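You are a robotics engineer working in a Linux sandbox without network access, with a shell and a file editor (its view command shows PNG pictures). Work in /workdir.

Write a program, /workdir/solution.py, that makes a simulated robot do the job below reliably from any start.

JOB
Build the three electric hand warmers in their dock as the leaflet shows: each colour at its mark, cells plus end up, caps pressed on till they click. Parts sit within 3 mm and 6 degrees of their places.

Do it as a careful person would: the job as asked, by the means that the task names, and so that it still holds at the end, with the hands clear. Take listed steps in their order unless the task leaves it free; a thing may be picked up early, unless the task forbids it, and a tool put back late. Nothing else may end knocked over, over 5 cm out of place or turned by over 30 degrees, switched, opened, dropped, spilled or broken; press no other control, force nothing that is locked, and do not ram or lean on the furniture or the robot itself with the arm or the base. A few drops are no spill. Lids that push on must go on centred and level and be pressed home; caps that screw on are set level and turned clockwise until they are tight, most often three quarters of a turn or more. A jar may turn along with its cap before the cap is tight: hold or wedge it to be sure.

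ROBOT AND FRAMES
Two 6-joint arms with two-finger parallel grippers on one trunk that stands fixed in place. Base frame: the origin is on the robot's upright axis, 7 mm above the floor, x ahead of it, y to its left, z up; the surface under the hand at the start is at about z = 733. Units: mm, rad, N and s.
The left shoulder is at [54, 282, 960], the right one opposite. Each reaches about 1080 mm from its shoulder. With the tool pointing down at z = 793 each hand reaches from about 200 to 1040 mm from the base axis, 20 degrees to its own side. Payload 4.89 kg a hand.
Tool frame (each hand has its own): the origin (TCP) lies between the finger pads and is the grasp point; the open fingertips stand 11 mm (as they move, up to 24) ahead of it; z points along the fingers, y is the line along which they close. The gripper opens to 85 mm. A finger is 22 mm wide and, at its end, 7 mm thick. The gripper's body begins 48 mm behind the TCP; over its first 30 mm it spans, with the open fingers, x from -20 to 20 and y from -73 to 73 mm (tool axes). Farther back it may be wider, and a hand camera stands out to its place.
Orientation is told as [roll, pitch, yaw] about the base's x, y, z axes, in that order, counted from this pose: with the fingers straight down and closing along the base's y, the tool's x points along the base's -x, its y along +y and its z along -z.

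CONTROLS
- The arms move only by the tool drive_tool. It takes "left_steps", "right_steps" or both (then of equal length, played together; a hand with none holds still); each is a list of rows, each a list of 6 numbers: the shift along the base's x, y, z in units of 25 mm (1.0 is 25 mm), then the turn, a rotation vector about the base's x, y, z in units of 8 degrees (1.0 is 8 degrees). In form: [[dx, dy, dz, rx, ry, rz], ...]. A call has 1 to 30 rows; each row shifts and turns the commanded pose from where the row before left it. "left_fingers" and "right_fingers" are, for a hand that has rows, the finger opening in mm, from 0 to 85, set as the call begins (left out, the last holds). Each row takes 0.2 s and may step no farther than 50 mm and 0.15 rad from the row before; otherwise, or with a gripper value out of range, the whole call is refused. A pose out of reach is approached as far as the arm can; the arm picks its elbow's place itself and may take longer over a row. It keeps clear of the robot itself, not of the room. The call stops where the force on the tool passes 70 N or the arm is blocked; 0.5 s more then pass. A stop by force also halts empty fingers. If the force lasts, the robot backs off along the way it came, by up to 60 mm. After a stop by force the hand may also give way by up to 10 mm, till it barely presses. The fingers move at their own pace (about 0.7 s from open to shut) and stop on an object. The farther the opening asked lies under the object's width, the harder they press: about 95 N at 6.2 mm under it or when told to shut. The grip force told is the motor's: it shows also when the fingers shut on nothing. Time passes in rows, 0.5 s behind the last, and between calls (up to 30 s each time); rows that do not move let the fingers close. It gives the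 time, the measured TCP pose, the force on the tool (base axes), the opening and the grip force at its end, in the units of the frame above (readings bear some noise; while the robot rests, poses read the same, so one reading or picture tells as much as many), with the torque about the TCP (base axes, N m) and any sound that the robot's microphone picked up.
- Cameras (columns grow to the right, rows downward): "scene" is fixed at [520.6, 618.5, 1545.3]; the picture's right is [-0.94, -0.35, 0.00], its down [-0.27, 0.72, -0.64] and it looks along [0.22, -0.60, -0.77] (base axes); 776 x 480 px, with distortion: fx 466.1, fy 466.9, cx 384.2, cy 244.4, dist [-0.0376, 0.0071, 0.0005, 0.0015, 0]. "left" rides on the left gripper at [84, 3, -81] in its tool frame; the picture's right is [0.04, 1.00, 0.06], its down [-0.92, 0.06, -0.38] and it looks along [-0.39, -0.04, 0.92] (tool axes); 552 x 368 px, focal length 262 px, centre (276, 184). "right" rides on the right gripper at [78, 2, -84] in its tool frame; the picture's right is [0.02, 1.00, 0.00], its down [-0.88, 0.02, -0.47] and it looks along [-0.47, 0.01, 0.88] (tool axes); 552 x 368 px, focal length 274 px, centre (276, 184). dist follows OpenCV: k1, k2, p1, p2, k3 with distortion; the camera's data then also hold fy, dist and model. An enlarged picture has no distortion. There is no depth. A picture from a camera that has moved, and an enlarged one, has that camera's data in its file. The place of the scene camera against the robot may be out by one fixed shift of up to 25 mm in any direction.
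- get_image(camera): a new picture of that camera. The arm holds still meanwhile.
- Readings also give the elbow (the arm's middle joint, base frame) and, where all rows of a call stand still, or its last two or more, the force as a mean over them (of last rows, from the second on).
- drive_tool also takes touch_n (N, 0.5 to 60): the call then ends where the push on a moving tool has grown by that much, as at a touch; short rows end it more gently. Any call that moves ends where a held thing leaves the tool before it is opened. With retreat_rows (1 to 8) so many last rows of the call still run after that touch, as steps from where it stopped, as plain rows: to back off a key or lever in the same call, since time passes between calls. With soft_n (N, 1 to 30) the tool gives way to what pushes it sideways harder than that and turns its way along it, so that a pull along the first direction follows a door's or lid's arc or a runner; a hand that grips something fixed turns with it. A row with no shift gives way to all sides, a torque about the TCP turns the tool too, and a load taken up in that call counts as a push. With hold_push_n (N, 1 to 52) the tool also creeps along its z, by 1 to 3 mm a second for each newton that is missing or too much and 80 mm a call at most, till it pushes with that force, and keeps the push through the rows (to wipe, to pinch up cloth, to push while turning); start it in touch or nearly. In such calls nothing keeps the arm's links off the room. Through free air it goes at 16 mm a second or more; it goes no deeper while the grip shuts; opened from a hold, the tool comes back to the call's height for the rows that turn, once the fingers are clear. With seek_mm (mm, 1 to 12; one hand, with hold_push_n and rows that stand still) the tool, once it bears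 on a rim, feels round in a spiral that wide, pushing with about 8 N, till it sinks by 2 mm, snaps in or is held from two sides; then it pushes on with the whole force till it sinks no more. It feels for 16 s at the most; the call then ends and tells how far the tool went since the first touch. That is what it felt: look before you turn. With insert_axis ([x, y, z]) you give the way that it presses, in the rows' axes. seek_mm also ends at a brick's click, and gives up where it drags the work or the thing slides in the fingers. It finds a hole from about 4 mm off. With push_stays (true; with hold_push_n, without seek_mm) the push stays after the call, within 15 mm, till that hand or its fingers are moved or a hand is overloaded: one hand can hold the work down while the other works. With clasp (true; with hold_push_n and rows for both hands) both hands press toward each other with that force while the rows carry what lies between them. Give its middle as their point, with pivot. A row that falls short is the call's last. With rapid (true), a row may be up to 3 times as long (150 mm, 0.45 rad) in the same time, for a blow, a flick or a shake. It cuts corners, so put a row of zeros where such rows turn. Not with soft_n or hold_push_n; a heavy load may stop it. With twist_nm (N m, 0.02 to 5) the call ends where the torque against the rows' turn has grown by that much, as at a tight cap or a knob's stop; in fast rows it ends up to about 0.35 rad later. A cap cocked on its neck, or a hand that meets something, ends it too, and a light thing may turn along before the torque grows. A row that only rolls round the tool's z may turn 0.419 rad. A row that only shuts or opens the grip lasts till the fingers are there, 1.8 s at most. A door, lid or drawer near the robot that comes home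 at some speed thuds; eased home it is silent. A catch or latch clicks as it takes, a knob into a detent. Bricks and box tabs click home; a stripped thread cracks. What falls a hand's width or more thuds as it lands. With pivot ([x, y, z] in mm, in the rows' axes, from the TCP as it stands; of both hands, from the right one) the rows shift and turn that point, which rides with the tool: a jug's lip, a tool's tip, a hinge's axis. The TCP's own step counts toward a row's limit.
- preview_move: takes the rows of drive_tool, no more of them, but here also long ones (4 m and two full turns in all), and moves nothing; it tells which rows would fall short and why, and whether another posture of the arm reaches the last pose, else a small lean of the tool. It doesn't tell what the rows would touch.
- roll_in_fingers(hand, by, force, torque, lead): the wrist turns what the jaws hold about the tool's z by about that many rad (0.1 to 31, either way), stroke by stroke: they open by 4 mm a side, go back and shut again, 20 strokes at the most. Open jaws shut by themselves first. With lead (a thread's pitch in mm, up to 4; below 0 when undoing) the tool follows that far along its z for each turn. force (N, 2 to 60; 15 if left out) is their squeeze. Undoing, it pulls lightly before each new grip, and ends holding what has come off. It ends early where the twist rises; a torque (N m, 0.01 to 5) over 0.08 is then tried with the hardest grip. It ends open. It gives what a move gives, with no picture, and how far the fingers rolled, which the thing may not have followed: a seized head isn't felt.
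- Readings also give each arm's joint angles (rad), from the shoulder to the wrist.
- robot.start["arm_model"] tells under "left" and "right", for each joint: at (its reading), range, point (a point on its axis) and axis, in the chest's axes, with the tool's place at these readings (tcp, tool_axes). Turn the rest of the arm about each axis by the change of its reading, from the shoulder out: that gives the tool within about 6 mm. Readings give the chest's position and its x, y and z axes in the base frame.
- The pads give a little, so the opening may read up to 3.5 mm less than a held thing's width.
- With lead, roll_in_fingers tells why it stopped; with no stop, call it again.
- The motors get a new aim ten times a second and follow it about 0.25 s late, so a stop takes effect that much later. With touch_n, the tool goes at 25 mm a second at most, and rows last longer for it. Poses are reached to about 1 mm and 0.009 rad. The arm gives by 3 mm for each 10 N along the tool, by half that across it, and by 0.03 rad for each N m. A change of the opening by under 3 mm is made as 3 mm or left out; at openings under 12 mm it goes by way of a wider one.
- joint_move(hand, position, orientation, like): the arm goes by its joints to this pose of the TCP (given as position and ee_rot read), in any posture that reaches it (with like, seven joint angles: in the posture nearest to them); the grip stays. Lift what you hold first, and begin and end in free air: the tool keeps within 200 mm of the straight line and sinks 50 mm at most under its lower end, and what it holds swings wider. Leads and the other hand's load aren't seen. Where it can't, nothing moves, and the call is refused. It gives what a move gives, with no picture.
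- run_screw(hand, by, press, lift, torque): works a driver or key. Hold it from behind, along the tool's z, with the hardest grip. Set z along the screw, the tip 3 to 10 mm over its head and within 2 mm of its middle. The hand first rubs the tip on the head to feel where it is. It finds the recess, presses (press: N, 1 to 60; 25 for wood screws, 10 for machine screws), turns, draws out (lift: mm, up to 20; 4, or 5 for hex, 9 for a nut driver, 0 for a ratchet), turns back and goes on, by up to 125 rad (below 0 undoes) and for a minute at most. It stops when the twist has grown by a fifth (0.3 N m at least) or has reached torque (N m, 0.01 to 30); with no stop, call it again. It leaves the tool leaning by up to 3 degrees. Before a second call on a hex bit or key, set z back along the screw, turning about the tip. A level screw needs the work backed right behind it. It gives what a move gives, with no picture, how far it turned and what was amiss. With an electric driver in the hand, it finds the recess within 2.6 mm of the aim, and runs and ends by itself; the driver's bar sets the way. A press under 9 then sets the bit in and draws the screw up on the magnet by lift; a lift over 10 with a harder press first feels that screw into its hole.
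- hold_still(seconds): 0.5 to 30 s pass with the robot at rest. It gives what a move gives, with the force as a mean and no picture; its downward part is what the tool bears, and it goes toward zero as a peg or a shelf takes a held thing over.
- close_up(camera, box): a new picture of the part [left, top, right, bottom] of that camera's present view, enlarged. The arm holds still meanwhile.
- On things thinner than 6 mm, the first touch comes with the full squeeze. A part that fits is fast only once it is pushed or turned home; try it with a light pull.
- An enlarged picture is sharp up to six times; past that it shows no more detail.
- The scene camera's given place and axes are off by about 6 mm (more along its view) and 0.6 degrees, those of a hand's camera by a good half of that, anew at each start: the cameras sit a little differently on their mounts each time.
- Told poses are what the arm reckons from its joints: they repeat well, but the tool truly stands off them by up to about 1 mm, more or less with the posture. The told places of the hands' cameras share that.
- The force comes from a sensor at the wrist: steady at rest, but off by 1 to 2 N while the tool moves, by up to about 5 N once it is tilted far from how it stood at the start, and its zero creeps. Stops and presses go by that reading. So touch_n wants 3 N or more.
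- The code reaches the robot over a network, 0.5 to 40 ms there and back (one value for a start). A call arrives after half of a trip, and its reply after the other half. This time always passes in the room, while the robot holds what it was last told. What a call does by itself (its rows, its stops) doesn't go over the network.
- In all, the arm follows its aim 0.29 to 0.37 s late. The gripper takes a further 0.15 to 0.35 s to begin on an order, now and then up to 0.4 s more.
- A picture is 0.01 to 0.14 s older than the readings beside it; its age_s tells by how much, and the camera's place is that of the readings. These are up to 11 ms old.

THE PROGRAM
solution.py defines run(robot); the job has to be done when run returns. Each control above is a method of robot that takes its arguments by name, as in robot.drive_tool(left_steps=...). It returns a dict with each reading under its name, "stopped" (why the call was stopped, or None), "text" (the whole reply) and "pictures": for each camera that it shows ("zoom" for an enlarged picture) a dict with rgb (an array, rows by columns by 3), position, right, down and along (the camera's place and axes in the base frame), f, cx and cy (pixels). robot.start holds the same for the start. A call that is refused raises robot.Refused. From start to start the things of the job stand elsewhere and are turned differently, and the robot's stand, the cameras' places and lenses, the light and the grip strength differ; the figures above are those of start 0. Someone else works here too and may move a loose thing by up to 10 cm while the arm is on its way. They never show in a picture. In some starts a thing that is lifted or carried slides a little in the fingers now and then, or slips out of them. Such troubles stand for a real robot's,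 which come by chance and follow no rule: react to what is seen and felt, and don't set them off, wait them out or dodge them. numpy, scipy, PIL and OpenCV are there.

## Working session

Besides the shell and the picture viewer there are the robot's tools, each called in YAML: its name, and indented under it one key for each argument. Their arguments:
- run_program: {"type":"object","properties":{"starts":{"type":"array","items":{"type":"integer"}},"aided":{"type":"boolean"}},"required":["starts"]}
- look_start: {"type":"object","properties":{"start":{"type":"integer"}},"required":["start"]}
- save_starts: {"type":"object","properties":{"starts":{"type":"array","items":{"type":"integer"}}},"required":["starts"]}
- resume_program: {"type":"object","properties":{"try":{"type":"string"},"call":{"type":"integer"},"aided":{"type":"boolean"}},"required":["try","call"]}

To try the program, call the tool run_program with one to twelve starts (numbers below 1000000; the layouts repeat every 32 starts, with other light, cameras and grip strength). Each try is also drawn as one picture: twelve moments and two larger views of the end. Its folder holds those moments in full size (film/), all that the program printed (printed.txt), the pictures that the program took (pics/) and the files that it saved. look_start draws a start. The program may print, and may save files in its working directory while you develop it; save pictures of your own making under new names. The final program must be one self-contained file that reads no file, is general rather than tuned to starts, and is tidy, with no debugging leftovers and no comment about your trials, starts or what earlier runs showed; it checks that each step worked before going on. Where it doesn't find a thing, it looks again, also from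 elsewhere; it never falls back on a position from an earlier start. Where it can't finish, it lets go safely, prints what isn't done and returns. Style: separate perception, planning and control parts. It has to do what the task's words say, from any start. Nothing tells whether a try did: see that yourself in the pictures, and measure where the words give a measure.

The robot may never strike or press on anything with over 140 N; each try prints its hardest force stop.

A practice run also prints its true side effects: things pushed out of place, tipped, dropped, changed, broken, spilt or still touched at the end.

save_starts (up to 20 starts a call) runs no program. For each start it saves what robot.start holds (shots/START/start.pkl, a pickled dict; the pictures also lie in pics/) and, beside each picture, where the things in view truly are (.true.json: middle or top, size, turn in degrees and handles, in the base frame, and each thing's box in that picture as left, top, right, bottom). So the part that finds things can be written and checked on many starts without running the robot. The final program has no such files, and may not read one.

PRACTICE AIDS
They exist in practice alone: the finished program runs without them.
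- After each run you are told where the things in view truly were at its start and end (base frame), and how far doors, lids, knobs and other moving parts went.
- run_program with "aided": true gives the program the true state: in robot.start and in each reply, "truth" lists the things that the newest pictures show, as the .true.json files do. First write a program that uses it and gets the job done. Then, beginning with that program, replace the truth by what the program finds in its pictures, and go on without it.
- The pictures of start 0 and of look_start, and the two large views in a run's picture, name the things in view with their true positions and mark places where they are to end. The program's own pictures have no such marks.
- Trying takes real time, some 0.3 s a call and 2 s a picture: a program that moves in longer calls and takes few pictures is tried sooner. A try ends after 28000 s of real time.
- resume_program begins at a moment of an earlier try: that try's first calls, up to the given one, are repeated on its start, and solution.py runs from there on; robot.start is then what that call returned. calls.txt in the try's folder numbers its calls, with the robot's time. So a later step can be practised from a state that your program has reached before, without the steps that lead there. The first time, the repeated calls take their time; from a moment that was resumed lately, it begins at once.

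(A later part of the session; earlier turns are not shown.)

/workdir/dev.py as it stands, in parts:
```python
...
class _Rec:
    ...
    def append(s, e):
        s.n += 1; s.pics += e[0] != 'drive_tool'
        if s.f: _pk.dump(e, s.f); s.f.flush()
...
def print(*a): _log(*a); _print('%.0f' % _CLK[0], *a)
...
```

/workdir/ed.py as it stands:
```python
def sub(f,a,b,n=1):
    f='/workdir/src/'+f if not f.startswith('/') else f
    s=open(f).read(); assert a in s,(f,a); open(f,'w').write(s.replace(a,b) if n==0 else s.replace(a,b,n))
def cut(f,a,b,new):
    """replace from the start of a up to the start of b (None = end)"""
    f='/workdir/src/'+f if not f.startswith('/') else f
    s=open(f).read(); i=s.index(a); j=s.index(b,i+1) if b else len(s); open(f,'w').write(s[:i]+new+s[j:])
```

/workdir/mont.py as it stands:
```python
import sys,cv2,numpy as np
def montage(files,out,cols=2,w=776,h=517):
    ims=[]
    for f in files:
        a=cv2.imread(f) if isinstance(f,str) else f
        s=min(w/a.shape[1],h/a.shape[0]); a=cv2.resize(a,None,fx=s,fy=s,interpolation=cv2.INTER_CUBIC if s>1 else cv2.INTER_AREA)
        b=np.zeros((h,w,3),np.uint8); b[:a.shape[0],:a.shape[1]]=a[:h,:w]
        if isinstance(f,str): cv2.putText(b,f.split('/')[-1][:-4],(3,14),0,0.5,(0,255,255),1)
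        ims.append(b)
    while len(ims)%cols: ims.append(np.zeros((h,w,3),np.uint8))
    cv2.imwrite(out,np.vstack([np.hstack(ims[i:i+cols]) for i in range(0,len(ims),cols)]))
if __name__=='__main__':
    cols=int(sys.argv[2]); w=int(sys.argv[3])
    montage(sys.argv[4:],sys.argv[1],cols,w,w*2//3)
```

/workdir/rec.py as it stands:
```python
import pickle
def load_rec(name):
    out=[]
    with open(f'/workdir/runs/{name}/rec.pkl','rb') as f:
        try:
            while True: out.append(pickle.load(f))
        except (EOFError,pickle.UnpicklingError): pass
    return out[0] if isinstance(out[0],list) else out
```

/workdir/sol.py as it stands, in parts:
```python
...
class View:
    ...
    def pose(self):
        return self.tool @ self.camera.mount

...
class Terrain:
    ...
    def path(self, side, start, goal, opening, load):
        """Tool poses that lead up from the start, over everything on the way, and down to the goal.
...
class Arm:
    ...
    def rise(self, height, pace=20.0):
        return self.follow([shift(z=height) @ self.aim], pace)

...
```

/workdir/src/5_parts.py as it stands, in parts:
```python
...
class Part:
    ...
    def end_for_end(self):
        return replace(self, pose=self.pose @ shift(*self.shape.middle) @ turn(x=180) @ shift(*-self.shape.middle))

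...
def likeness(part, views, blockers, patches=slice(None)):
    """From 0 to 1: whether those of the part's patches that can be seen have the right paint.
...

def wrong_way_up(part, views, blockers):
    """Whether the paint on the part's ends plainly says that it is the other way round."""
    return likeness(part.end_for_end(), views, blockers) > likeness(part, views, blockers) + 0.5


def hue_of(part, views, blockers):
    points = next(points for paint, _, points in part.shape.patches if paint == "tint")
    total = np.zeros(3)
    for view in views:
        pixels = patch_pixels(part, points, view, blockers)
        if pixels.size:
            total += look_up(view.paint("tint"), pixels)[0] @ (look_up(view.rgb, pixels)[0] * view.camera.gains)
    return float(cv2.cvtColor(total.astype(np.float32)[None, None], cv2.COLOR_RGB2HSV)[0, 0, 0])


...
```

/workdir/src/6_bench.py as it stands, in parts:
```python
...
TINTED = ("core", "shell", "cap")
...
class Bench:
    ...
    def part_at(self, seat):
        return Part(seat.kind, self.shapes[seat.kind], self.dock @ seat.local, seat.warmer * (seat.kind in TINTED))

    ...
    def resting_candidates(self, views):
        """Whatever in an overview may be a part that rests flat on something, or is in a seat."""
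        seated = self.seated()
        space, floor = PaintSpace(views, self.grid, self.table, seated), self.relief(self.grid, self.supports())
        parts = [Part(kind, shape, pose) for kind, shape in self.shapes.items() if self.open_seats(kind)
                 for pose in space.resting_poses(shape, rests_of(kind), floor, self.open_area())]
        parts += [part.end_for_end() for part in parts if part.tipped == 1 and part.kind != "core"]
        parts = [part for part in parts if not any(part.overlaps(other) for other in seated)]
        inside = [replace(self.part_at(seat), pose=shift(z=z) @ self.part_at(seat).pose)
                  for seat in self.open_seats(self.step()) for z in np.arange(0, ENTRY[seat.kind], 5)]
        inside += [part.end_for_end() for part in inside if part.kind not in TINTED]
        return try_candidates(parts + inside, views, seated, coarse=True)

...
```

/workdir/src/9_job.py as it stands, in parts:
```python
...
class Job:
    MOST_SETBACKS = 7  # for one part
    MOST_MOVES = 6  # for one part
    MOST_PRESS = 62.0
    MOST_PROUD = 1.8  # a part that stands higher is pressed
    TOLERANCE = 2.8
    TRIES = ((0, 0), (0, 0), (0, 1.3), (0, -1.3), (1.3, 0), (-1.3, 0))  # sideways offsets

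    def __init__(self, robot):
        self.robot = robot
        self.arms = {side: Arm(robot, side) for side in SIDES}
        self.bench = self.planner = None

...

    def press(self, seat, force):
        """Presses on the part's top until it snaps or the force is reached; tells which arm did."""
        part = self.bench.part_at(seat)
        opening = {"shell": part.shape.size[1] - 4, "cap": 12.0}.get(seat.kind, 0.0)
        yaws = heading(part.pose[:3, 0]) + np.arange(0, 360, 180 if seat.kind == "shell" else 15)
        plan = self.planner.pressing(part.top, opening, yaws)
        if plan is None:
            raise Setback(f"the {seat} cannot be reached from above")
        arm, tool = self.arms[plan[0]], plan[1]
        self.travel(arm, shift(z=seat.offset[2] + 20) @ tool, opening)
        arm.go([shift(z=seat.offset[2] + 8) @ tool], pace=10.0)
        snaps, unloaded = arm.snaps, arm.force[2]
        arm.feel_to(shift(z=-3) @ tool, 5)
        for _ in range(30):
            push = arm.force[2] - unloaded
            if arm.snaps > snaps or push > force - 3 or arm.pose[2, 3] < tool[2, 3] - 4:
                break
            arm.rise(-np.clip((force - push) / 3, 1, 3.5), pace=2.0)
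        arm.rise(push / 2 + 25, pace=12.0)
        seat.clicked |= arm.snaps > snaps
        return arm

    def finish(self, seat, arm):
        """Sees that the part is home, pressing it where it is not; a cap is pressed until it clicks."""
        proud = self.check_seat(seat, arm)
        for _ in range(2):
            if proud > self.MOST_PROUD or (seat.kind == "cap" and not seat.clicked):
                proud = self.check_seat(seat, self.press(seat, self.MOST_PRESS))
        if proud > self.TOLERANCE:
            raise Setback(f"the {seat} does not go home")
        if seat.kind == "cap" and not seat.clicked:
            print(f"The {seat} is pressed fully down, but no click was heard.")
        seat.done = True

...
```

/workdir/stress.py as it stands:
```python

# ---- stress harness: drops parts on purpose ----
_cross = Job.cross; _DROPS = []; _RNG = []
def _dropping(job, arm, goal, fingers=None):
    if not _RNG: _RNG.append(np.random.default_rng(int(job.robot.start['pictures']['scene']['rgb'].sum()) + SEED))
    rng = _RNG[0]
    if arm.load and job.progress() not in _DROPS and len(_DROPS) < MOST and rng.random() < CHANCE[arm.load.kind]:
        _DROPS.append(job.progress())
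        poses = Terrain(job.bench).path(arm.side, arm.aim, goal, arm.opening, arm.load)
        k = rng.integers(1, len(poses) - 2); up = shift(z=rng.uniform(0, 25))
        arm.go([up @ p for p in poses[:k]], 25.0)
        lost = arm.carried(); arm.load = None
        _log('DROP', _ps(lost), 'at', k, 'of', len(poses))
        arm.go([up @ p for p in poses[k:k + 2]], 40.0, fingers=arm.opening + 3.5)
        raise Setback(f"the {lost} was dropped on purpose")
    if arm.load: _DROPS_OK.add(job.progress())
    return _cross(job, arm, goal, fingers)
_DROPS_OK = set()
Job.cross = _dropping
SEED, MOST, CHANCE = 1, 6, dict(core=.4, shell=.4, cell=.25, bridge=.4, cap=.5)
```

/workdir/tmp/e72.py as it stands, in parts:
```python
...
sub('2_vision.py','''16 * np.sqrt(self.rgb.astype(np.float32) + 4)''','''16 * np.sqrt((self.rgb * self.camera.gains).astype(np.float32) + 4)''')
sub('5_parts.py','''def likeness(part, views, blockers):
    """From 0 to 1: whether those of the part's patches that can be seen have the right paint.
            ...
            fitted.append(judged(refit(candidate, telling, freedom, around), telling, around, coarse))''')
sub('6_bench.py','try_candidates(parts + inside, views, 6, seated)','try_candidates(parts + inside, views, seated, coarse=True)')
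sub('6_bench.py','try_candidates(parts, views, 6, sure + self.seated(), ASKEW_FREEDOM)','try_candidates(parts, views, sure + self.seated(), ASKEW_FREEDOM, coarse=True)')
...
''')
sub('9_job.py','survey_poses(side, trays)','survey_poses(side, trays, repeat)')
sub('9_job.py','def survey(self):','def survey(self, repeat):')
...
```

run_program:
  starts: [71,169,136,115,140,170]

```text
start 71: the program ran to its end; ended at 925 s after 629 calls; force stops 2, the hardest at 72 N; side effects: none; picture: runs/026_start71/film.png
truly, at the start (base frame, mm): pink heater core middle [934.0, 140.0, 784.0], turned -45.0 degrees; pink metal shell middle [876.0, 290.0, 775.0], turned 136.0 degrees; rechargeable cell middle [873.0, -331.0, 784.0], turned -160.0 degrees; rechargeable cell middle [885.0, -406.0, 784.0], turned 149.0 degrees; contact bridge middle [687.0, -418.0, 761.0], turned 51.0 degrees; teal heater core middle [872.0, 144.0, 784.0], turned -7.0 degrees; teal metal shell middle [802.0, 194.0, 775.0], turned -103.0 degrees; rechargeable cell middle [907.0, -482.0, 779.0], turned 80.0 degrees; rechargeable cell middle [810.0, -316.0, 784.0], turned 170.0 degrees; contact bridge middle [730.0, -288.0, 761.0], turned -20.0 degrees; purple heater core middle [943.0, 240.0, 784.0], turned -10.0 degrees; purple metal shell middle [868.0, 199.0, 775.0], turned 10.0 degrees; rechargeable cell middle [794.0, -384.0, 784.0], turned 121.0 degrees; rechargeable cell middle [779.0, -451.0, 784.0], turned -95.0 degrees; contact bridge middle [635.0, -235.0, 755.0], turned -18.0 degrees; pink warmer cap middle [790.0, 328.0, 770.0], turned 89.0 degrees
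truly, at the end (base frame, mm): pink heater core middle [892.0, -29.0, 791.0], turned -137.0 degrees; pink metal shell middle [892.0, -29.0, 795.0], turned 43.0 degrees; teal heater core middle [835.0, -82.0, 791.0], turned 43.0 degrees; teal metal shell middle [835.0, -82.0, 795.0], turned -137.0 degrees; contact bridge middle [892.0, -29.0, 834.0], turned 43.0 degrees; purple heater core middle [778.0, -136.0, 791.0], turned 43.0 degrees; purple metal shell middle [778.0, -136.0, 795.0], turned -137.0 degrees; pink warmer cap middle [892.0, -29.0, 831.0], turned 43.0 degrees; teal warmer cap middle [835.0, -82.0, 831.0], turned 43.0 degrees; purple warmer cap middle [778.0, -136.0, 831.0], turned 43.0 degrees; glue stick middle [499.0, -400.0, 797.0], turned 148.0 degrees; mug middle [603.0, 422.0, 796.0], turned 44.0 degrees
734 Setback: the pink cap is no longer where it was.
925 All three warmers are built.
calls 630 pics 230

start 169: the program ran to its end; ended at 964 s after 672 calls; force stops 0; side effects: none; picture: runs/026_start169/film.png
truly, at the start (base frame, mm): pink heater core middle [850.0, 55.0, 771.0], turned 23.0 degrees; pink metal shell middle [909.0, 28.0, 761.0], turned -13.0 degrees; rechargeable cell middle [818.0, -461.0, 772.0], turned -100.0 degrees; rechargeable cell middle [826.0, -532.0, 772.0], turned -25.0 degrees; contact bridge middle [629.0, -481.0, 747.0], turned 165.0 degrees; teal heater core middle [920.0, 82.0, 771.0], turned -15.0 degrees; teal metal shell middle [910.0, 193.0, 761.0], turned 67.0 degrees; rechargeable cell middle [849.0, -557.0, 766.0], turned 121.0 degrees; rechargeable cell middle [778.0, -441.0, 772.0], turned -113.0 degrees; contact bridge middle [501.0, -441.0, 741.0],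 turned 77.0 degrees; purple heater core middle [965.0, 155.0, 771.0], turned -159.0 degrees; purple metal shell middle [841.0, 125.0, 761.0], turned 49.0 degrees; rechargeable cell middle [742.0, -472.0, 772.0], turned 87.0 degrees; rechargeable cell middle [731.0, -542.0, 772.0], turned -15.0 degrees; contact bridge middle [582.0, -385.0, 741.0], turned -69.0 degrees; pink warmer cap middle [625.0, 214.0, 751.0], turned -136.0 degrees
truly, at the end (base frame, mm): pink heater core middle [873.0, -141.0, 779.0], turned 25.0 degrees; pink metal shell middle [872.0, -141.0, 783.0], turned -156.0 degrees; rechargeable cell middle [787.0, -181.0, 793.0], turned -83.0 degrees; teal heater core middle [796.0, -176.0, 779.0], turned 24.0 degrees; teal metal shell middle [796.0, -176.0, 783.0], turned 24.0 degrees; rechargeable cell middle [806.0, -172.0, 793.0], turned -78.0 degrees; purple heater core middle [720.0, -211.0, 779.0], turned -155.0 degrees; purple metal shell middle [720.0, -212.0, 783.0], turned 24.0 degrees; pink warmer cap middle [873.0, -141.0, 822.0], turned -156.0 degrees; teal warmer cap middle [796.0, -176.0, 822.0], turned 24.0 degrees; purple warmer cap middle [720.0, -211.0, 822.0], turned -156.0 degrees; lid middle [502.0, -673.0, 944.0], turned 85.0 degrees; water bottle middle [502.0, -673.0, 840.0], turned 85.0 degrees; glue stick middle [724.0, 367.0, 782.0], turned 123.0 degrees; cell tray middle [725.0, -493.0, 744.0], turned -128.0 degrees
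210 Setback: the teal core slipped out of the fingers.
673 Setback: the bridge is the wrong way up.
964 All three warmers are built.
calls 673 pics 298

start 136: the program ran to its end; ended at 760 s after 552 calls; force stops 0; side effects: none; picture: runs/026_start136/film.png
truly, at the start (base frame, mm): pink heater core middle [849.0, 402.0, 778.0], turned -14.0 degrees; pink metal shell middle [835.0, 244.0, 770.0], turned 52.0 degrees; rechargeable cell middle [885.0, -212.0, 778.0], turned 35.0 degrees; rechargeable cell middle [884.0, -315.0, 778.0], turned -62.0 degrees; contact bridge middle [780.0, -334.0, 753.0], turned -62.0 degrees; teal heater core middle [910.0, 284.0, 778.0], turned -90.0 degrees; teal metal shell middle [754.0, 430.0, 768.0], turned 177.0 degrees; rechargeable cell middle [1004.0, -377.0, 772.0], turned -33.0 degrees; rechargeable cell middle [823.0, -170.0, 778.0], turned -35.0 degrees; contact bridge middle [658.0, -389.0, 747.0], turned -158.0 degrees; purple heater core middle [738.0, 345.0, 778.0], turned -160.0 degrees; purple metal shell middle [808.0, 295.0, 768.0], turned 154.0 degrees; rechargeable cell middle [826.0, -271.0, 778.0], turned 157.0 degrees; rechargeable cell middle [831.0, -311.0, 778.0], turned 102.0 degrees; contact bridge middle [666.0, -184.0, 747.0], turned -72.0 degrees; pink warmer cap middle [569.0, 375.0, 757.0], turned 92.0 degrees
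truly, at the end (base frame, mm): pink heater core middle [781.0, 90.0, 785.0], turned -46.0 degrees; pink metal shell middle [781.0, 90.0, 789.0], turned 134.0 degrees; rechargeable cell middle [832.0, 38.0, 800.0], turned 63.0 degrees; rechargeable cell middle [847.0, 23.0, 800.0], turned -123.0 degrees; teal heater core middle [840.0, 30.0, 785.0], turned -46.0 degrees; teal metal shell middle [840.0, 30.0, 789.0], turned 133.0 degrees; rechargeable cell middle [789.0, 82.0, 800.0], turned -20.0 degrees; purple heater core middle [897.0, -30.0, 785.0], turned 134.0 degrees; purple metal shell middle [897.0, -31.0, 789.0], turned 134.0 degrees; rechargeable cell middle [774.0, 97.0, 800.0], turned 145.0 degrees; pink warmer cap middle [781.0, 90.0, 828.0], turned -47.0 degrees; teal warmer cap middle [840.0, 30.0, 828.0], turned -46.0 degrees; purple warmer cap middle [897.0, -30.0, 828.0], turned -46.0 degrees; lid middle [525.0, -522.0, 950.0], turned -114.0 degrees; water bottle middle [525.0, -522.0, 847.0], turned -114.0 degrees; glue stick middle [762.0, -512.0, 789.0], turned 132.0 degrees
411 Setback: the cell slipped out of the fingers.
760 All three warmers are built.
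calls 553 pics 235

start 115: the program ran to its end; ended at 634 s after 433 calls; force stops 0; side effects: none; picture: runs/026_start115/film.png
truly, at the start (base frame, mm): pink heater core middle [915.0, 367.0, 770.0], turned -167.0 degrees; pink metal shell middle [960.0, 256.0, 760.0], turned -117.0 degrees; rechargeable cell middle [897.0, -232.0, 770.0], turned -148.0 degrees; rechargeable cell middle [850.0, -297.0, 770.0], turned -74.0 degrees; contact bridge middle [650.0, -187.0, 739.0], turned 97.0 degrees; teal heater core middle [848.0, 223.0, 770.0], turned 89.0 degrees; teal metal shell middle [986.0, 325.0, 760.0], turned 69.0 degrees; rechargeable cell middle [881.0, -463.0, 764.0], turned -128.0 degrees; rechargeable cell middle [803.0, -228.0, 770.0], turned -13.0 degrees; contact bridge middle [727.0, -265.0, 745.0], turned -178.0 degrees; purple heater core middle [873.0, 302.0, 770.0], turned -160.0 degrees; purple metal shell middle [914.0, 202.0, 760.0], turned 64.0 degrees; rechargeable cell middle [803.0, -273.0, 770.0], turned 54.0 degrees; rechargeable cell middle [768.0, -371.0, 770.0], turned 30.0 degrees; contact bridge middle [708.0, -348.0, 745.0], turned -114.0 degrees; pink warmer cap middle [832.0, 377.0, 755.0], turned 28.0 degrees
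truly, at the end (base frame, mm): pink heater core middle [869.0, 66.0, 778.0], turned 82.0 degrees; pink metal shell middle [869.0, 66.0, 782.0], turned 82.0 degrees; teal heater core middle [857.0, -19.0, 778.0], turned 82.0 degrees; teal metal shell middle [857.0, -18.0, 782.0], turned 82.0 degrees; purple heater core middle [845.0, -104.0, 778.0], turned -98.0 degrees; purple metal shell middle [844.0, -104.0, 782.0], turned 82.0 degrees; pink warmer cap middle [869.0, 66.0, 821.0], turned 82.0 degrees; teal warmer cap middle [857.0, -19.0, 821.0], turned -98.0 degrees; purple warmer cap middle [845.0, -104.0, 821.0], turned -98.0 degrees
634 All three warmers are built.
calls 434 pics 174

start 140: the program ran to its end; ended at 672 s after 444 calls; force stops 0; side effects: none; picture: runs/026_start140/film.png
truly, at the start (base frame, mm): pink heater core middle [882.0, 360.0, 769.0], turned -141.0 degrees; pink metal shell middle [805.0, 262.0, 759.0], turned 153.0 degrees; rechargeable cell middle [892.0, -222.0, 770.0], turned -48.0 degrees; rechargeable cell middle [867.0, -282.0, 770.0], turned 94.0 degrees; contact bridge middle [722.0, -280.0, 744.0], turned 18.0 degrees; teal heater core middle [915.0, 287.0, 769.0], turned 170.0 degrees; teal metal shell middle [810.0, 408.0, 759.0], turned 180.0 degrees; rechargeable cell middle [851.0, -367.0, 770.0], turned 24.0 degrees; rechargeable cell middle [789.0, -199.0, 770.0], turned -94.0 degrees; contact bridge middle [603.0, -265.0, 738.0], turned 155.0 degrees; purple heater core middle [885.0, 438.0, 769.0], turned 154.0 degrees; purple metal shell middle [779.0, 333.0, 759.0], turned -56.0 degrees; rechargeable cell middle [772.0, -299.0, 770.0], turned -39.0 degrees; rechargeable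 cell middle [829.0, -320.0, 770.0], turned 64.0 degrees; contact bridge middle [611.0, -363.0, 738.0], turned 42.0 degrees; pink warmer cap middle [610.0, 438.0, 748.0], turned 22.0 degrees
truly, at the end (base frame, mm): pink heater core middle [781.0, 105.0, 778.0], turned 131.0 degrees; pink metal shell middle [781.0, 105.0, 782.0], turned 131.0 degrees; rechargeable cell middle [831.0, 47.0, 793.0], turned -31.0 degrees; teal heater core middle [838.0, 39.0, 778.0], turned 131.0 degrees; teal metal shell middle [838.0, 39.0, 782.0], turned 130.0 degrees; rechargeable cell middle [888.0, -19.0, 793.0], turned -105.0 degrees; purple heater core middle [895.0, -27.0, 778.0], turned 131.0 degrees; purple metal shell middle [895.0, -27.0, 782.0], turned -49.0 degrees; pink warmer cap middle [781.0, 105.0, 823.0], turned -49.0 degrees; teal warmer cap middle [838.0, 39.0, 823.0], turned -49.0 degrees; purple warmer cap middle [895.0, -27.0, 823.0], turned 131.0 degrees; glue stick middle [600.0, 574.0, 779.0], turned 41.0 degrees
672 All three warmers are built.
calls 445 pics 177

start 170: the program ran to its end; ended at 855 s after 593 calls; force stops 0; side effects: none; picture: runs/026_start170/film.png
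truly, at the start (base frame, mm): pink heater core middle [903.0, -15.0, 771.0], turned -27.0 degrees; pink metal shell middle [757.0, -10.0, 761.0], turned 173.0 degrees; rechargeable cell middle [823.0, -487.0, 772.0], turned 28.0 degrees; rechargeable cell middle [763.0, -600.0, 772.0], turned 124.0 degrees; contact bridge middle [656.0, -576.0, 746.0], turned -110.0 degrees; teal heater core middle [895.0, -83.0, 771.0], turned -37.0 degrees; teal metal shell middle [881.0, 131.0, 763.0], turned 120.0 degrees; rechargeable cell middle [772.0, -673.0, 772.0], turned 18.0 degrees; rechargeable cell middle [720.0, -464.0, 772.0], turned 94.0 degrees; contact bridge middle [580.0, -410.0, 740.0], turned 133.0 degrees; purple heater core middle [820.0, 6.0, 771.0], turned 108.0 degrees; purple metal shell middle [853.0, 59.0, 761.0], turned 130.0 degrees; rechargeable cell middle [719.0, -519.0, 772.0], turned -126.0 degrees; rechargeable cell middle [704.0, -638.0, 772.0], turned -132.0 degrees; contact bridge middle [555.0, -597.0, 740.0], turned 104.0 degrees; pink warmer cap middle [604.0, 111.0, 750.0], turned 156.0 degrees
truly, at the end (base frame, mm): pink heater core middle [820.0, -168.0, 779.0], turned -104.0 degrees; pink metal shell middle [820.0, -168.0, 783.0], turned -104.0 degrees; rechargeable cell middle [801.0, -241.0, 794.0], turned 109.0 degrees; rechargeable cell middle [779.0, -326.0, 794.0], turned -133.0 degrees; teal heater core middle [798.0, -252.0, 779.0], turned 76.0 degrees; teal metal shell middle [798.0, -252.0, 783.0], turned -104.0 degrees; rechargeable cell middle [774.0, -347.0, 794.0], turned 57.0 degrees; rechargeable cell middle [795.0, -263.0, 794.0], turned 114.0 degrees; purple heater core middle [776.0, -336.0, 779.0],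 turned 76.0 degrees; purple metal shell middle [776.0, -337.0, 783.0], turned -104.0 degrees; pink warmer cap middle [820.0, -168.0, 824.0], turned -104.0 degrees; teal warmer cap middle [798.0, -252.0, 824.0], turned 76.0 degrees; purple warmer cap middle [776.0, -336.0, 824.0], turned -104.0 degrees; pen pot middle [628.0, -284.0, 781.0], turned 100.0 degrees; cell tray middle [732.0, -553.0, 743.0], turned -98.0 degrees
208 Setback: the pink shell is no longer where it was.
855 All three warmers are built.
calls 594 pics 257
```

```bash
cd /workdir && grep -n -i "stopped\|force passed\|70 N" runs/026_start71/log.txt | grep -v "grown" | cut -c1-260 | head; echo; grep -B14 -A3 "wrong way" runs/026_start169/log.txt | cut -c1-200; grep -A8 "stock" runs/026_start169/log.txt | tail -9 | cut -c1-150; echo; grep -B4 "Setback" runs/026_start71/log.txt | cut -c1-200; grep "pink cap" runs/026_start71/log.txt | cut -c1-160;  grep -B4 "Setback" runs/026_start170/log.txt | cut -c1-200; grep "pink shell" runs/026_start170/log.txt | cut -c1-160; grep -c leant runs/02[16]*/log.txt
```

```text
41: 169.7    #146 l [565.5  63.4 814.3] F [-0.3  0.6  0.7] op 21.9 23.1 ["stopped in row 3 (left hand): the force on the tool changed by as much as was asked; the commanded pose now lies on the row's line"]
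127: 446.3    #299 r [ 784.7 -128.4  859. ] F [0.  0.  1.7] op 0.0 43.9 ["stopped in row 4 (right hand): the force on the tool changed by as much as was asked; the commanded pose now lies on the row's lin"]
185: 537.9    #359 r [ 768.6 -142.6  858.9] F [0.  0.3 1.1] op 0.0 43.4 ["stopped in row 4 (right hand): the force on the tool changed by as much as was asked; the commanded pose now lies on the row's lin"]
189: 550.9    #369 r [ 770.  -142.5  858.8] F [-4.5 -2.   7.4] op 0.0 43.8 ['stops so far: 1, the hardest at 72 N', 'stopped in row 3 (right hand): the force on the tool passed its limit at 72 N (the readings are from after the stop); the commande']
197: 561.0    #377 r [ 771.4 -143.9  859.4] F [-3.8 -1.6  6.3] op 0.0 43.9 ['stops so far: 2, the hardest at 72 N', 'stopped in row 3 (right hand): the force on the tool passed its limit at 70 N (the readings are from after the stop); the commande']
352: 722.9    #483 r [834.5 -81.4 872.9] F [0.  0.4 1.1] op 11.6 0.1 ['stops so far: 2, the hardest at 72 N', "stopped in row 4 (right hand): the force on the tool changed by as much as was asked; the commanded pose now lies on the row's lin"]
423: 841.8    #576 l [889.3 -27.6 854.3] F [-0.2 -0.5  1.6] op 47.5 23.7 ['stops so far: 2, the hardest at 72 N', "stopped in row 11 (left hand): the force on the tool changed by as much as was asked; the commanded pose now lies on the row's lin"]
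425: 844.6    #578 l [889.1 -27.5 854.5] F [-0.5 -0.8  1.7] op 47.5 23.8 ['stops so far: 2, the hardest at 72 N', "stopped in row 6 (left hand): the force on the tool changed by as much as was asked; the commanded pose now lies on the row's line"]
427: 847.4    #580 l [889.9 -27.8 854.4] F [-0.1 -0.4  0.5] op 47.5 23.6 ['stops so far: 2, the hardest at 72 N', "stopped in row 6 (left hand): the force on the tool changed by as much as was asked; the commanded pose now lies on the row's line"]
440: 865.7    #590 r [892.8 -26.3 874.6] F [0.7 0.6 0.9] op 11.9 0.1 ['stops so far: 2, the hardest at 72 N', "stopped in row 4 (right hand): the force on the tool changed by as much as was asked; the commanded pose now lies on the row's lin"]

 652.4    reg 0.64 [ 0.5  0.5 -0.1] [-1.   0.8 -0.5  0.   0.1  0.1]
 652.4    fit #458 bridge 2 m0.82 d [0.  0.  0.5] [ 0.2 -0.2 -0.1]
 652.4    fit #458 bridge 2 m0.81 d [0.  0.  0.5] [ 0.2 -0.2 -0.1]
 660.3    reg 0.91 [-0.5  0.   0.4] [-0.5 -0.3 -0.5 -0.   0.2  0. ]
 660.3    reg 0.63 [0.  1.  0.2] [-0.6  0.6 -1.1  0.1  0.1 -0. ]
 660.3    fit #465 bridge 2 m0.85 d [ 1.  -0.1  0.4] [ 0.2  0.2 -0. ]
 660.3    fit #465 bridge 2 m0.85 d [ 1.  -0.1 -6.6] [ 0.2  0.2 -0. ]
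 660.3    SEAT [ 1.  -0.1  0.4]
 660.3 MOVE #465 ('bridgeU m0.85 [ 583.7 -385.6  740.5] y110 t2', 'right', 'cost 4.4 w 23.3 tilt 8', 'bridge of the teal warmer') cpu 0.1
 664.4    fit #467 bridge 1 m0.98 d [-0.7 -0.4  0.5] [0.  0.3 0.2]
 673.1    reg 0.85 [-0.3  0.3  0.5] [-0.7 -0.1 -0.5 -0.   0.3  0.1]
 673.1    reg 0.65 [-1.2  2.6  0.9] [ 0.2  0.8 -3.1  0.1  0.   0. ]
 673.1    fit #473 bridge 2 m0.88 d [-0.2  0.2  0.4] [-0.5  0.4  0.3]
 673.1    fit #473 bridge 2 m0.88 d [-0.2  0.2  0.3] [-0.6  0.7  0.3]
 673.1 Setback: the bridge is the wrong way up.
 682.2    #476 r [ 556.4 -174.5  763.9] F [0.3 0.3 1.3] op 23.5 41.0 ["stopped in row 11 (right hand): the force on the tool changed by as much as was asked; the commanded pose now lies on the row's l
 761.9 REVIEW [ 796.7 -176.8  757.8] -155.5 111111111111101000 2 6 cpu 4.1
 761.9 resting_candidates 28 cpu 7.9
 806.8 stock #571 4 of 4 111111111111101000 
   bridgeU m0.88 [ 554.7 -171.8  741. ] y135 t1
   teal capU m0.87 [783.2 108.4 755.4] y68 t0
   purple capU m0.85 [665.9 112.  749.7] y174 t0
   pink capU m0.80 [626.  212.8 748.9] y44 t0 
   obst [([505, -680], 265, 315), ([727, 359], 135, 109), ([1113, -566], 265, 435), ([1200, 128], 265, 531)]
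 806.8 MOVE #571 ('bridgeU m0.88 [ 554.7 -171.8  741. ] y135 t1', 'right', 'cost 3.1 w 44.5 tilt 0', 'bridge of the teal warmer') cpu 0.1
 812.7    fit #573 bridge 1 m0.98 d [-0.3  0.2  0.2] [ 0.1 -0.1  0. ]
 822.4    reg 0.80 [-0.5  0.4  1. ] [ 0.3  1.5 -1.1  0.5 -0.2  0. ]

 726.8    SEAT [ 0.7 -0.5 -0.2]
 726.8 MOVE #488 ('pink capU m0.79 [790.5 327.5 768.9] y89 t0', 'left', 'cost 3.0 w 47.4 tilt 16', 'cap of the pink warmer') cpu 0.3
 731.3    #489 r [ 469.9 -479.9 1079.8] F [ 2.3 -0.4 -1.3] op 85.3 0.0 ['stops so far: 2, the hardest at 72 N']
 734.5    #490 l [786.3 328.1 832.2] F [ 0.5  0.2 -0.4] op 54.3 0.0 ['stops so far: 2, the hardest at 72 N']
 734.5 Setback: the pink cap is no longer where it was.
   pink capU m0.79 [790.5 327.5 768.9] y89 t0
 726.8 MOVE #488 ('pink capU m0.79 [790.5 327.5 768.9] y89 t0', 'left', 'cost 3.0 w 47.4 tilt 16', 'cap of the pink warmer') cpu 0.3
 734.5 Setback: the pink cap is no longer where it was.
   pink capU m0.89 [789.3 249.2 768.8] y87 t0 
 820.9 MOVE #565 ('pink capU m0.89 [789.3 249.2 768.8] y87 t0', 'left', 'cost 3.0 w 47.4 tilt 16', 'cap of the pink warmer') cpu 0.3
 205.6    fit #174 core 2 m0.86 d [0.5 0.6 0.3] [-0.   0.  -0.2]
 205.6    fit #174 core 2 m0.86 d [ 0.5  0.6 -6.7] [-0.1 -0.  -0.2]
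 205.6    SEAT [0.5 0.6 0.3]
 205.6 MOVE #174 ('pink shellU m0.90 [756.6  -9.6 760.6] y-7 t0', 'right', 'cost 1.3 w 30.7 tilt 0', 'shell of the pink warmer') cpu 0.5
 208.3 Setback: the pink shell is no longer where it was.
   pink shellU m0.90 [756.6  -9.6 760.6] y-7 t0
 205.6 MOVE #174 ('pink shellU m0.90 [756.6  -9.6 760.6] y-7 t0', 'right', 'cost 1.3 w 30.7 tilt 0', 'shell of the pink warmer') cpu 0.5
 208.3 Setback: the pink shell is no longer where it was.
   pink shellU m0.94 [836.9  -5.8 760.5] y-6 t0
 323.8 MOVE #290 ('pink shellU m0.94 [836.9  -5.8 760.5] y-6 t0', 'right', 'cost 1.8 w 30.7 tilt 0', 'shell of the pink warmer') cpu 0.4
runs/021_start65/log.txt:0
runs/021_start66/log.txt:0
runs/021_start70/log.txt:0
runs/021_start71/log.txt:0
runs/021_start73/log.txt:0
runs/021_start75/log.txt:0
runs/026_start115/log.txt:0
runs/026_start136/log.txt:0
runs/026_start140/log.txt:0
runs/026_start169/log.txt:0
runs/026_start170/log.txt:0
runs/026_start71/log.txt:0
```

```bash
cd /workdir; sed -n '115,135p;172,206p' runs/026_start71/log.txt | cut -c1-170; grep "SEAT" runs/026_start71/log.txt | tr -s ' ' | tr '\n' ';'
```

```text
 421.9    fit #283 cell 1 m0.86 d [ 0.3 -0.2  0.3] [ 0.2 -0.   1.4]
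 431.2    reg 0.80 [ 0.1 -0.7  0.3] [-2.5  3.4 -0.3  0.8  0.4  0.1]
 431.2    reg 0.67 [-0.2 -1.6 -0. ] [-0.9 -1.   1.1 -0.1 -0.   0.1]
 431.2    fit #289 cell 2 m0.96 d [-1.5  1.6 -2.1] [-0.3  0.  -0. ]
 431.2    fit #289 cell 2 m0.95 d [-2.3  1.3 -0.9] [-0.1 -0.4 -0. ]
 441.5    reg 0.78 [ 0.3 -0.6  0.1] [ 1.4  0.4 -0.4  0.  -0.6 -0.3]
 441.5    reg 0.68 [-0.3 -1.6 -0. ] [-1.1 -1.2  1.1 -0.1 -0.   0. ]
 441.5    fit #296 cell 2 m0.95 d [ 0.3 -0.9  1.5] [ 0.9  0.4 -0.1]
 441.5    fit #296 cell 2 m0.96 d [-0.2 -1.1 -4.3] [ 0.9  0.2 -0.1]
 441.5    fit #296 cell 2 m0.32 d [ 0.  -1.3 -0.4] [ 0.3  0.  -0. ]
 441.5    fit #296 cell 2 m0.31 d [ 0.3 -1.2  0.4] [0.4 0.2 0. ]
 441.5    SEAT [-0.2 -1.6  2.7]
 446.3    #299 r [ 784.7 -128.4  859. ] F [0.  0.  1.7] op 0.0 43.9 ["stopped in row 4 (right hand): the force on the tool changed by as much as was asked; the commanded 
 456.3    #307 r [ 787.  -127.4  858.2] F [-7.3 -2.2 50.1] op 0.0 43.7 []
 457.6    #308 r [ 786.7 -127.7  858.1] F [-9.3 -2.5 62.3] op 0.0 44.3 []
 459.4    reg 0.80 [ 0.2 -0.6  0.4] [-1.5  2.9 -0.6  0.7  0.2 -0.1]
 459.4    reg 0.68 [-0.2 -1.6 -0.1] [-1.  -1.2  1.2 -0.1 -0.  -0. ]
 459.4    fit #311 cell 2 m0.98 d [-0.2 -0.5  0.4] [ 0.5 -0.1 -0. ]
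 459.4    fit #311 cell 2 m0.51 d [-0.2 -0.3 -0.8] [ 0.6 -0.2 -0. ]
 459.4    fit #311 cell 2 m0.39 d [ 0.1 -0.3  1.2] [ 0.4  0.3 -0. ]
 459.4    fit #311 cell 2 m0.45 d [-0.  -0.4  0. ] [ 0.7  0.1 -0. ]
 522.9    fit #349 cell 2 m0.97 d [-1.2  0.8 -0.6] [-0.3  0.2 -0. ]
 522.9    fit #349 cell 2 m0.97 d [-1.3  0.7 -0.6] [-0.4  0.2 -0. ]
 533.0    reg 0.80 [ 0.  -0.2  1.2] [-2.2  1.3 -1.2  0.2  0.4 -0.2]
 533.0    reg 0.65 [-0.8  0.3  0.8] [ 0.  -1.  -0.8 -0.1 -0.  -0.1]
 533.0    fit #356 cell 2 m0.88 d [-0.  -0.3  0.7] [ 0.3  0.  -0.1]
 533.0    fit #356 cell 2 m0.95 d [-0.3 -0.7 -4.6] [ 0.8 -0.7 -0. ]
 533.0    fit #356 cell 2 m0.47 d [ 0.1 -0.4 -0.1] [-0.3 -0.3 -0. ]
 533.0    fit #356 cell 2 m0.69 d [0.3 0.1 2.6] [-0.3  0.  -0. ]
 533.0    fit #356 cell 2 m0.72 d [-0.2 -0.2 -1.7] [-0.5 -0.7 -0. ]
 533.0    fit #356 cell 2 m0.45 d [0.2 0.  0.8] [-0.7  0.2 -0. ]
 533.0    fit #356 cell 2 m0.55 d [-0.1  0.1  1.3] [-0.8 -0.3 -0. ]
 533.0    fit #356 cell 2 m0.59 d [-0.3  0.1 -0.7] [-0.9 -0.2  0.1]
 533.0    SEAT [-0.6 -1.1  2.4]
 537.9    #359 r [ 768.6 -142.6  858.9] F [0.  0.3 1.1] op 0.0 43.4 ["stopped in row 4 (right hand): the force on the tool changed by as much as was asked; the commanded 
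 546.7    #366 r [ 769.1 -142.3  857.6] F [-10.3  -5.   46.5] op 0.0 43.7 []
 547.9    #367 r [ 769.1 -142.3  857.5] F [-12.4  -5.6  54. ] op 0.0 43.6 []
 549.2    #368 r [ 769.3 -142.4  857.5] F [-11.9  -5.3  55.7] op 0.0 43.5 []
 550.9    #369 r [ 770.  -142.5  858.8] F [-4.5 -2.   7.4] op 0.0 43.8 ['stops so far: 1, the hardest at 72 N', 'stopped in row 3 (right hand): the force on the tool pass
 552.2    #370 r [ 770.5 -142.7  858.7] F [-6.4 -3.1 13.9] op 0.0 44.0 ['stops so far: 1, the hardest at 72 N']
 553.5    #371 r [ 770.7 -143.2  858.7] F [-9.3 -3.4 20.2] op 0.0 43.9 ['stops so far: 1, the hardest at 72 N']
 554.7    #372 r [ 770.4 -143.2  858.4] F [-9.5 -4.2 25.8] op 0.0 43.3 ['stops so far: 1, the hardest at 72 N']
 556.0    #373 r [ 770.3 -143.2  858. ] F [-11.9  -5.5  33.2] op 0.0 44.2 ['stops so far: 1, the hardest at 72 N']
 557.2    #374 r [ 770.2 -143.   857.9] F [-13.4  -4.3  43.4] op 0.0 43.4 ['stops so far: 1, the hardest at 72 N']
 558.5    #375 r [ 770.4 -143.4  858. ] F [-13.9  -6.4  45. ] op 0.0 43.7 ['stops so far: 1, the hardest at 72 N']
 559.7    #376 r [ 770.7 -143.6  858.3] F [-14.2  -4.7  54. ] op 0.0 43.4 ['stops so far: 1, the hardest at 72 N']
 561.0    #377 r [ 771.4 -143.9  859.4] F [-3.8 -1.6  6.3] op 0.0 43.9 ['stops so far: 2, the hardest at 72 N', 'stopped in row 3 (right hand): the force on the tool pass
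 562.3    #378 r [ 771.1 -144.1  859. ] F [-3.6 -1.3 10.9] op 0.0 43.5 ['stops so far: 2, the hardest at 72 N']
 563.6    #379 r [ 771.1 -143.9  858.6] F [-5.1 -1.8 17. ] op 0.0 43.7 ['stops so far: 2, the hardest at 72 N']
 564.8    #380 r [ 771.  -143.7  858.5] F [-8.4 -2.4 28.4] op 0.0 44.0 ['stops so far: 2, the hardest at 72 N']
 566.1    #381 r [ 771.3 -144.   858.6] F [-8.8 -2.8 31.9] op 0.0 43.9 ['stops so far: 2, the hardest at 72 N']
 567.3    #382 r [ 771.2 -144.   858.5] F [-11.1  -4.1  38.1] op 0.0 44.0 ['stops so far: 2, the hardest at 72 N']
 568.6    #383 r [ 771.1 -143.6  858.4] F [-14.6  -5.6  45.4] op 0.0 43.5 ['stops so far: 2, the hardest at 72 N']
 569.8    #384 r [ 771.2 -143.8  858.5] F [-14.2  -3.6  52.3] op 0.0 44.0 ['stops so far: 2, the hardest at 72 N']
 571.1    #385 r [ 771.1 -143.7  858.5] F [-15.5  -4.4  57.2] op 0.0 43.8 ['stops so far: 2, the hardest at 72 N']
 572.1    #386 r [ 771.1 -143.6  858.5] F [-16.6  -4.7  61. ] op 0.0 44.2 ['stops so far: 2, the hardest at 72 N']
 151.0 SEAT [ 0. -0.6 0.6]; 205.3 SEAT [0.2 0.7 0.1]; 264.7 SEAT [0.4 0.3 1.3]; 295.3 SEAT [ 0.5 -0.9 -0.5]; 351.9 SEAT [-0.2 0.4 0. ]; 415.4 SEAT [ 1.1 -0.8 0. ]; 441.5 SEAT [-0.2 -1.6 2.7]; 459.4 SEAT [-0.3 -0.7 0.4]; 484.3 SEAT [-0.3 0. 0.2]; 510.2 SEAT [ 0.3 -0.5 -0.3]; 533.0 SEAT [-0.6 -1.1 2.4]; 574.0 SEAT [-0.3 -0.7 0.7]; 598.8 SEAT [-0. -0.3 0.2]; 621.7 SEAT [-0.2 -0.3 0.3]; 643.5 SEAT [-0.1 -0.2 0.4]; 667.9 SEAT [0.3 0.3 0.5]; 688.4 SEAT [ 0.3 -0.3 0.9]; 707.7 SEAT [0.1 1. 0.7]; 717.2 SEAT [0.2 0.4 1.3]; 726.8 SEAT [ 0.7 -0.5 -0.2]; 835.4 SEAT [ 0.8 -0.4 0.3]; 854.1 SEAT [-0.2 -0.9 1.1]; 869.7 SEAT [-0.4 -0.2 0.5]; 887.9 SEAT [ 0.2 -0.1 0.7]; 908.2 SEAT [ 0.8 0.1 -0.4]; 919.9 SEAT [ 0.1 -0.5 0.3];
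```

```bash
cd /workdir && cat show.py; python3 show.py 4 400 026_start169 472 473 457 458 && cp tmp/m.png tmp/m1.png; python3 show.py 4 400 026_start71 355 356 371 372 && python3 -c "
import cv2,numpy as np
cv2.imwrite('tmp/m2.png',np.vstack([cv2.imread('tmp/m1.png'),cv2.imread('tmp/m.png')]))"
```

```text
import pickle,sys,cv2,numpy as np
from mont import montage
from rec import load_rec
ims=[]; cols=int(sys.argv[1]); w=int(sys.argv[2])
for a in sys.argv[3:]:
    if 'start' in a: R=load_rec(a); n=a.split('start')[1]; continue
    k=int(a); p=R[k][2]['pictures']; im=np.ascontiguousarray(list(p.values())[0]['rgb'][...,::-1]); cv2.putText(im,n+':'+str(k),(3,18),0,0.7,(0,255,255),2); ims.append(im)
montage(ims,'tmp/m.png',cols,w,w*2//3)Traceback (most recent call last):
  File "/workdir/show.py", line 7, in <module>
    k=int(a); p=R[k][2]['pictures']; im=np.ascontiguousarray(list(p.values())[0]['rgb'][...,::-1]); cv2.putText(im,n+':'+str(k),(3,18),0,0.7,(0,255,255),2); ims.append(im)
                                                             ~~~~~~~~~~~~~~~~^^^
IndexError: list index out of range
```

```bash
cd /workdir && ls -la runs/026_*/rec.pkl; grep -h -B1 "snap\|click" runs/02[16]*/log.txt | grep -v "snap\|click\|^--" | grep -o "F \[[^]]*\]" | tr -d '[]F' | awk '{print $3}' | sort -n | tail -8 | tr '\n' ' '
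```

```text
-rw-r--r-- 1 agent agent 109005614 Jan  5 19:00 runs/026_start115/rec.pkl
-rw-r--r-- 1 agent agent 146363847 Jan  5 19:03 runs/026_start136/rec.pkl
-rw-r--r-- 1 agent agent 110860160 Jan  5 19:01 runs/026_start140/rec.pkl
-rw-r--r-- 1 agent agent 184930725 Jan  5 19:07 runs/026_start169/rec.pkl
-rw-r--r-- 1 agent agent 159830922 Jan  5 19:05 runs/026_start170/rec.pkl
-rw-r--r-- 1 agent agent 143509673 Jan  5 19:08 runs/026_start71/rec.pkl
2.2 2.2 2.2 2.4 5.9 6.6 7.1 46. 
```

View /workdir/runs/026_start169/film.png

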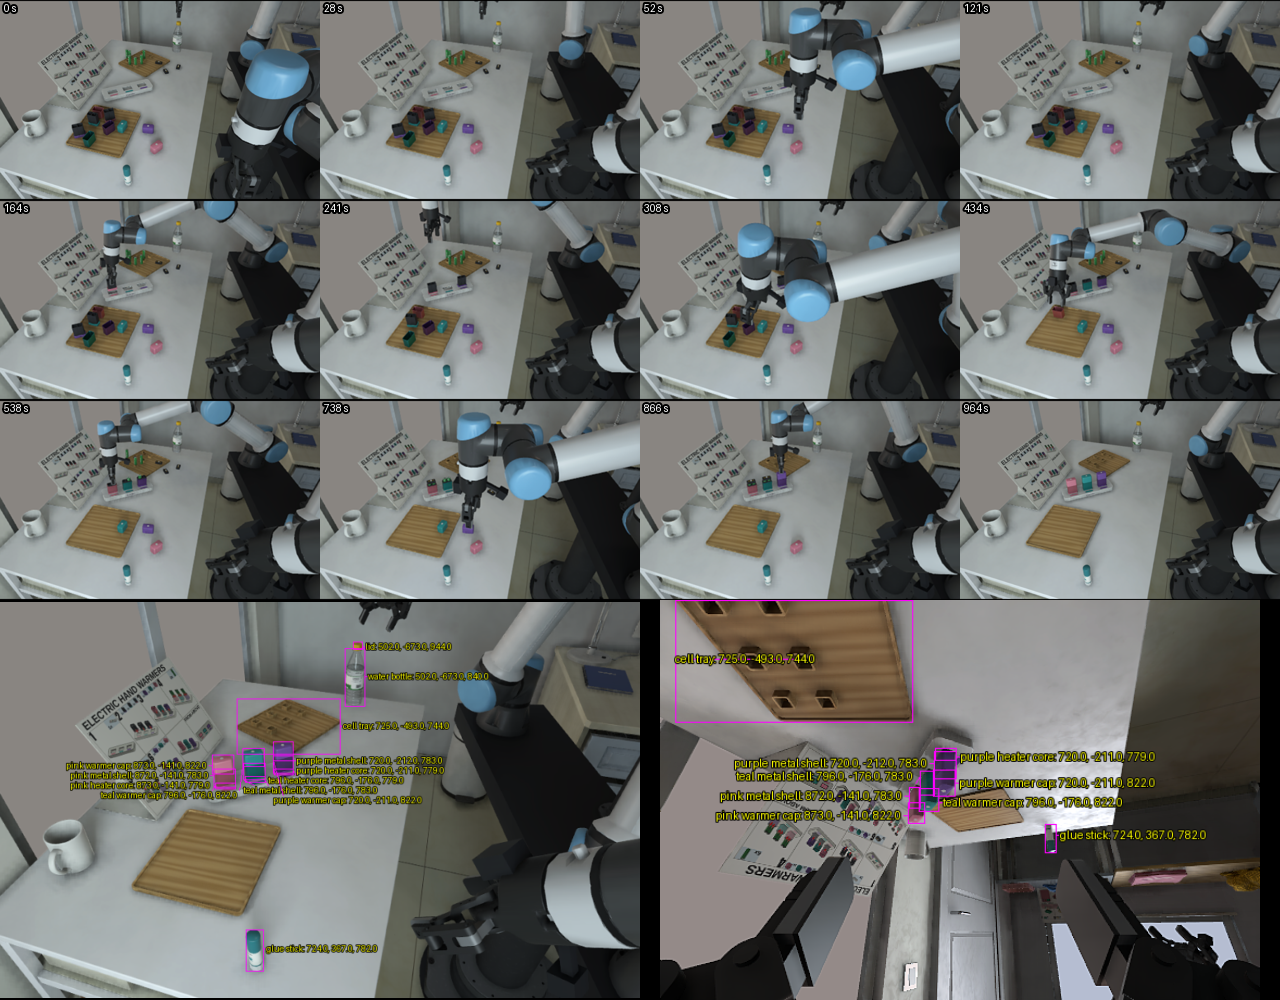

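View /workdir/tmp/m1.png

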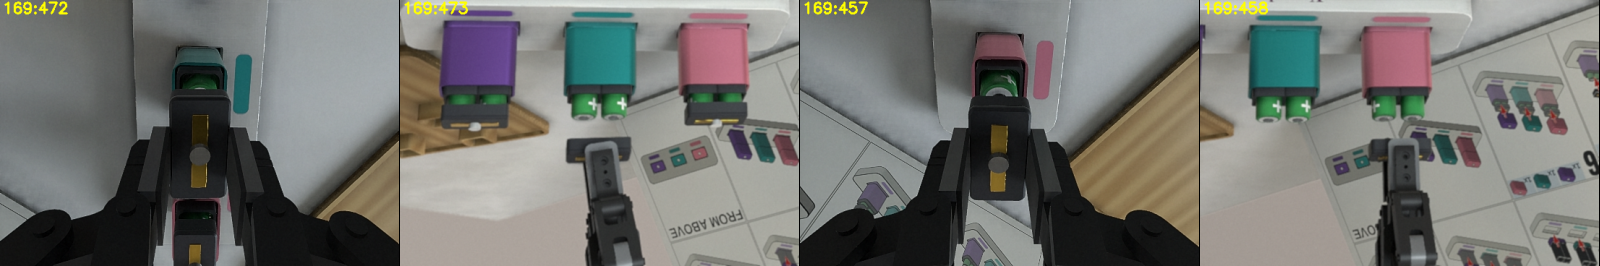

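```bash
cd /workdir && cat > tmp/t66.py <<'EOF'
import glob,os,numpy as np
from rec import load_rec
for d in sorted(glob.glob('runs/026*')+glob.glob('runs/021*')):
    R=load_rec(os.path.basename(d)); out=[]; prev=0
    for n,a,r in R:
        if n=='drive_tool':
            side='left' if 'left_steps' in a else 'right'
            if any(l.startswith('heard') and ('snap' in l or 'click' in l) for l in r['text'].splitlines()): out.append(prev)
            prev=r[side+'_contact_force'][2]
    print(d,out)
EOF
./py tmp/t66.py
```

```text
runs/021_start65 [37.3, 35.1, 46.0]
runs/021_start66 [0.6, 0.4, -0.3]
runs/021_start70 [24.9, 20.8, 19.2]
runs/021_start71 []
runs/021_start73 [20.9, 13.6, 19.9]
runs/021_start75 [25.4, 17.1, 21.8]
runs/026_start115 [18.6, 18.6, 24.9]
runs/026_start136 [13.7, 13.1, 10.5]
runs/026_start140 [19.4, 12.2, 28.5]
runs/026_start169 [28.5, 19.2, 31.9]
runs/026_start170 [7.7, 8.4, 8.3]
runs/026_start71 [6.6, 5.9, 7.1]
```

```bash
cd /workdir && cat > tmp/e73.py <<'EOF'
from ed import *
cut('5_parts.py','def wrong_way_up(','def hue_of(','''def wrong_way_up(part, views, blockers):
    """Whether the part is a cell that plainly shows its minus end where its plus end should be."""
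    flipped = part.end_for_end()
    return part.kind == "cell" and likeness(flipped, views, blockers) > likeness(part, views, blockers) + 0.5


''')
sub('6_bench.py','for part in inside if part.kind not in TINTED]','for part in inside if part.kind == "cell"]')
sub('9_job.py','''    MOST_PRESS = 62.0
''','''    MOST_PRESS, MOST_CAP_PRESS = 53.0, 62.0
''')
sub('9_job.py','''    def press(self, seat, force):
        """Presses on the part's top until it snaps or the force is reached; tells which arm did."""
        part = self.bench.part_at(seat)
''','''    def press(self, seat):
        """Presses on the part's top until it snaps or the force is at its limit; tells which arm did."""
        part = self.bench.part_at(seat)
        force = self.MOST_CAP_PRESS if seat.kind == "cap" else self.MOST_PRESS
''')
sub('9_job.py','self.press(seat, self.MOST_PRESS)','self.press(seat)')
sub('9_job.py','''            if arm.snaps > snaps or push > force - 3 or arm.pose[2, 3] < tool[2, 3] - 4:
                break
            arm.rise(-np.clip((force - push) / 3, 1, 3.5), pace=2.0)
''','''            enough = arm.snaps > snaps or push > force - 3 or arm.pose[2, 3] < tool[2, 3] - 4
            if enough or not arm.rise(-np.clip((force - push) / 4, 1, 3.5), pace=1.5):
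                break
''')
EOF
./py tmp/e73.py; awk 'length>120 {print FILENAME":"FNR": "$0}' src/*.py; sed -i 's/^SEED, MOST, CHANCE = 1, 6,/SEED, MOST, CHANCE = 2, 4,/; s/dict(core=.4, shell=.4, cell=.25, bridge=.4, cap=.5)/dict(core=.25, shell=.3, cell=.2, bridge=.35, cap=.5)/' stress.py; tail -1 stress.py; python3 build.py dev.py stress.py; rm -f runs/01[0-6]*/rec.pkl
```

```text
SEED, MOST, CHANCE = 2, 4, dict(core=.25, shell=.3, cell=.2, bridge=.35, cap=.5)
```

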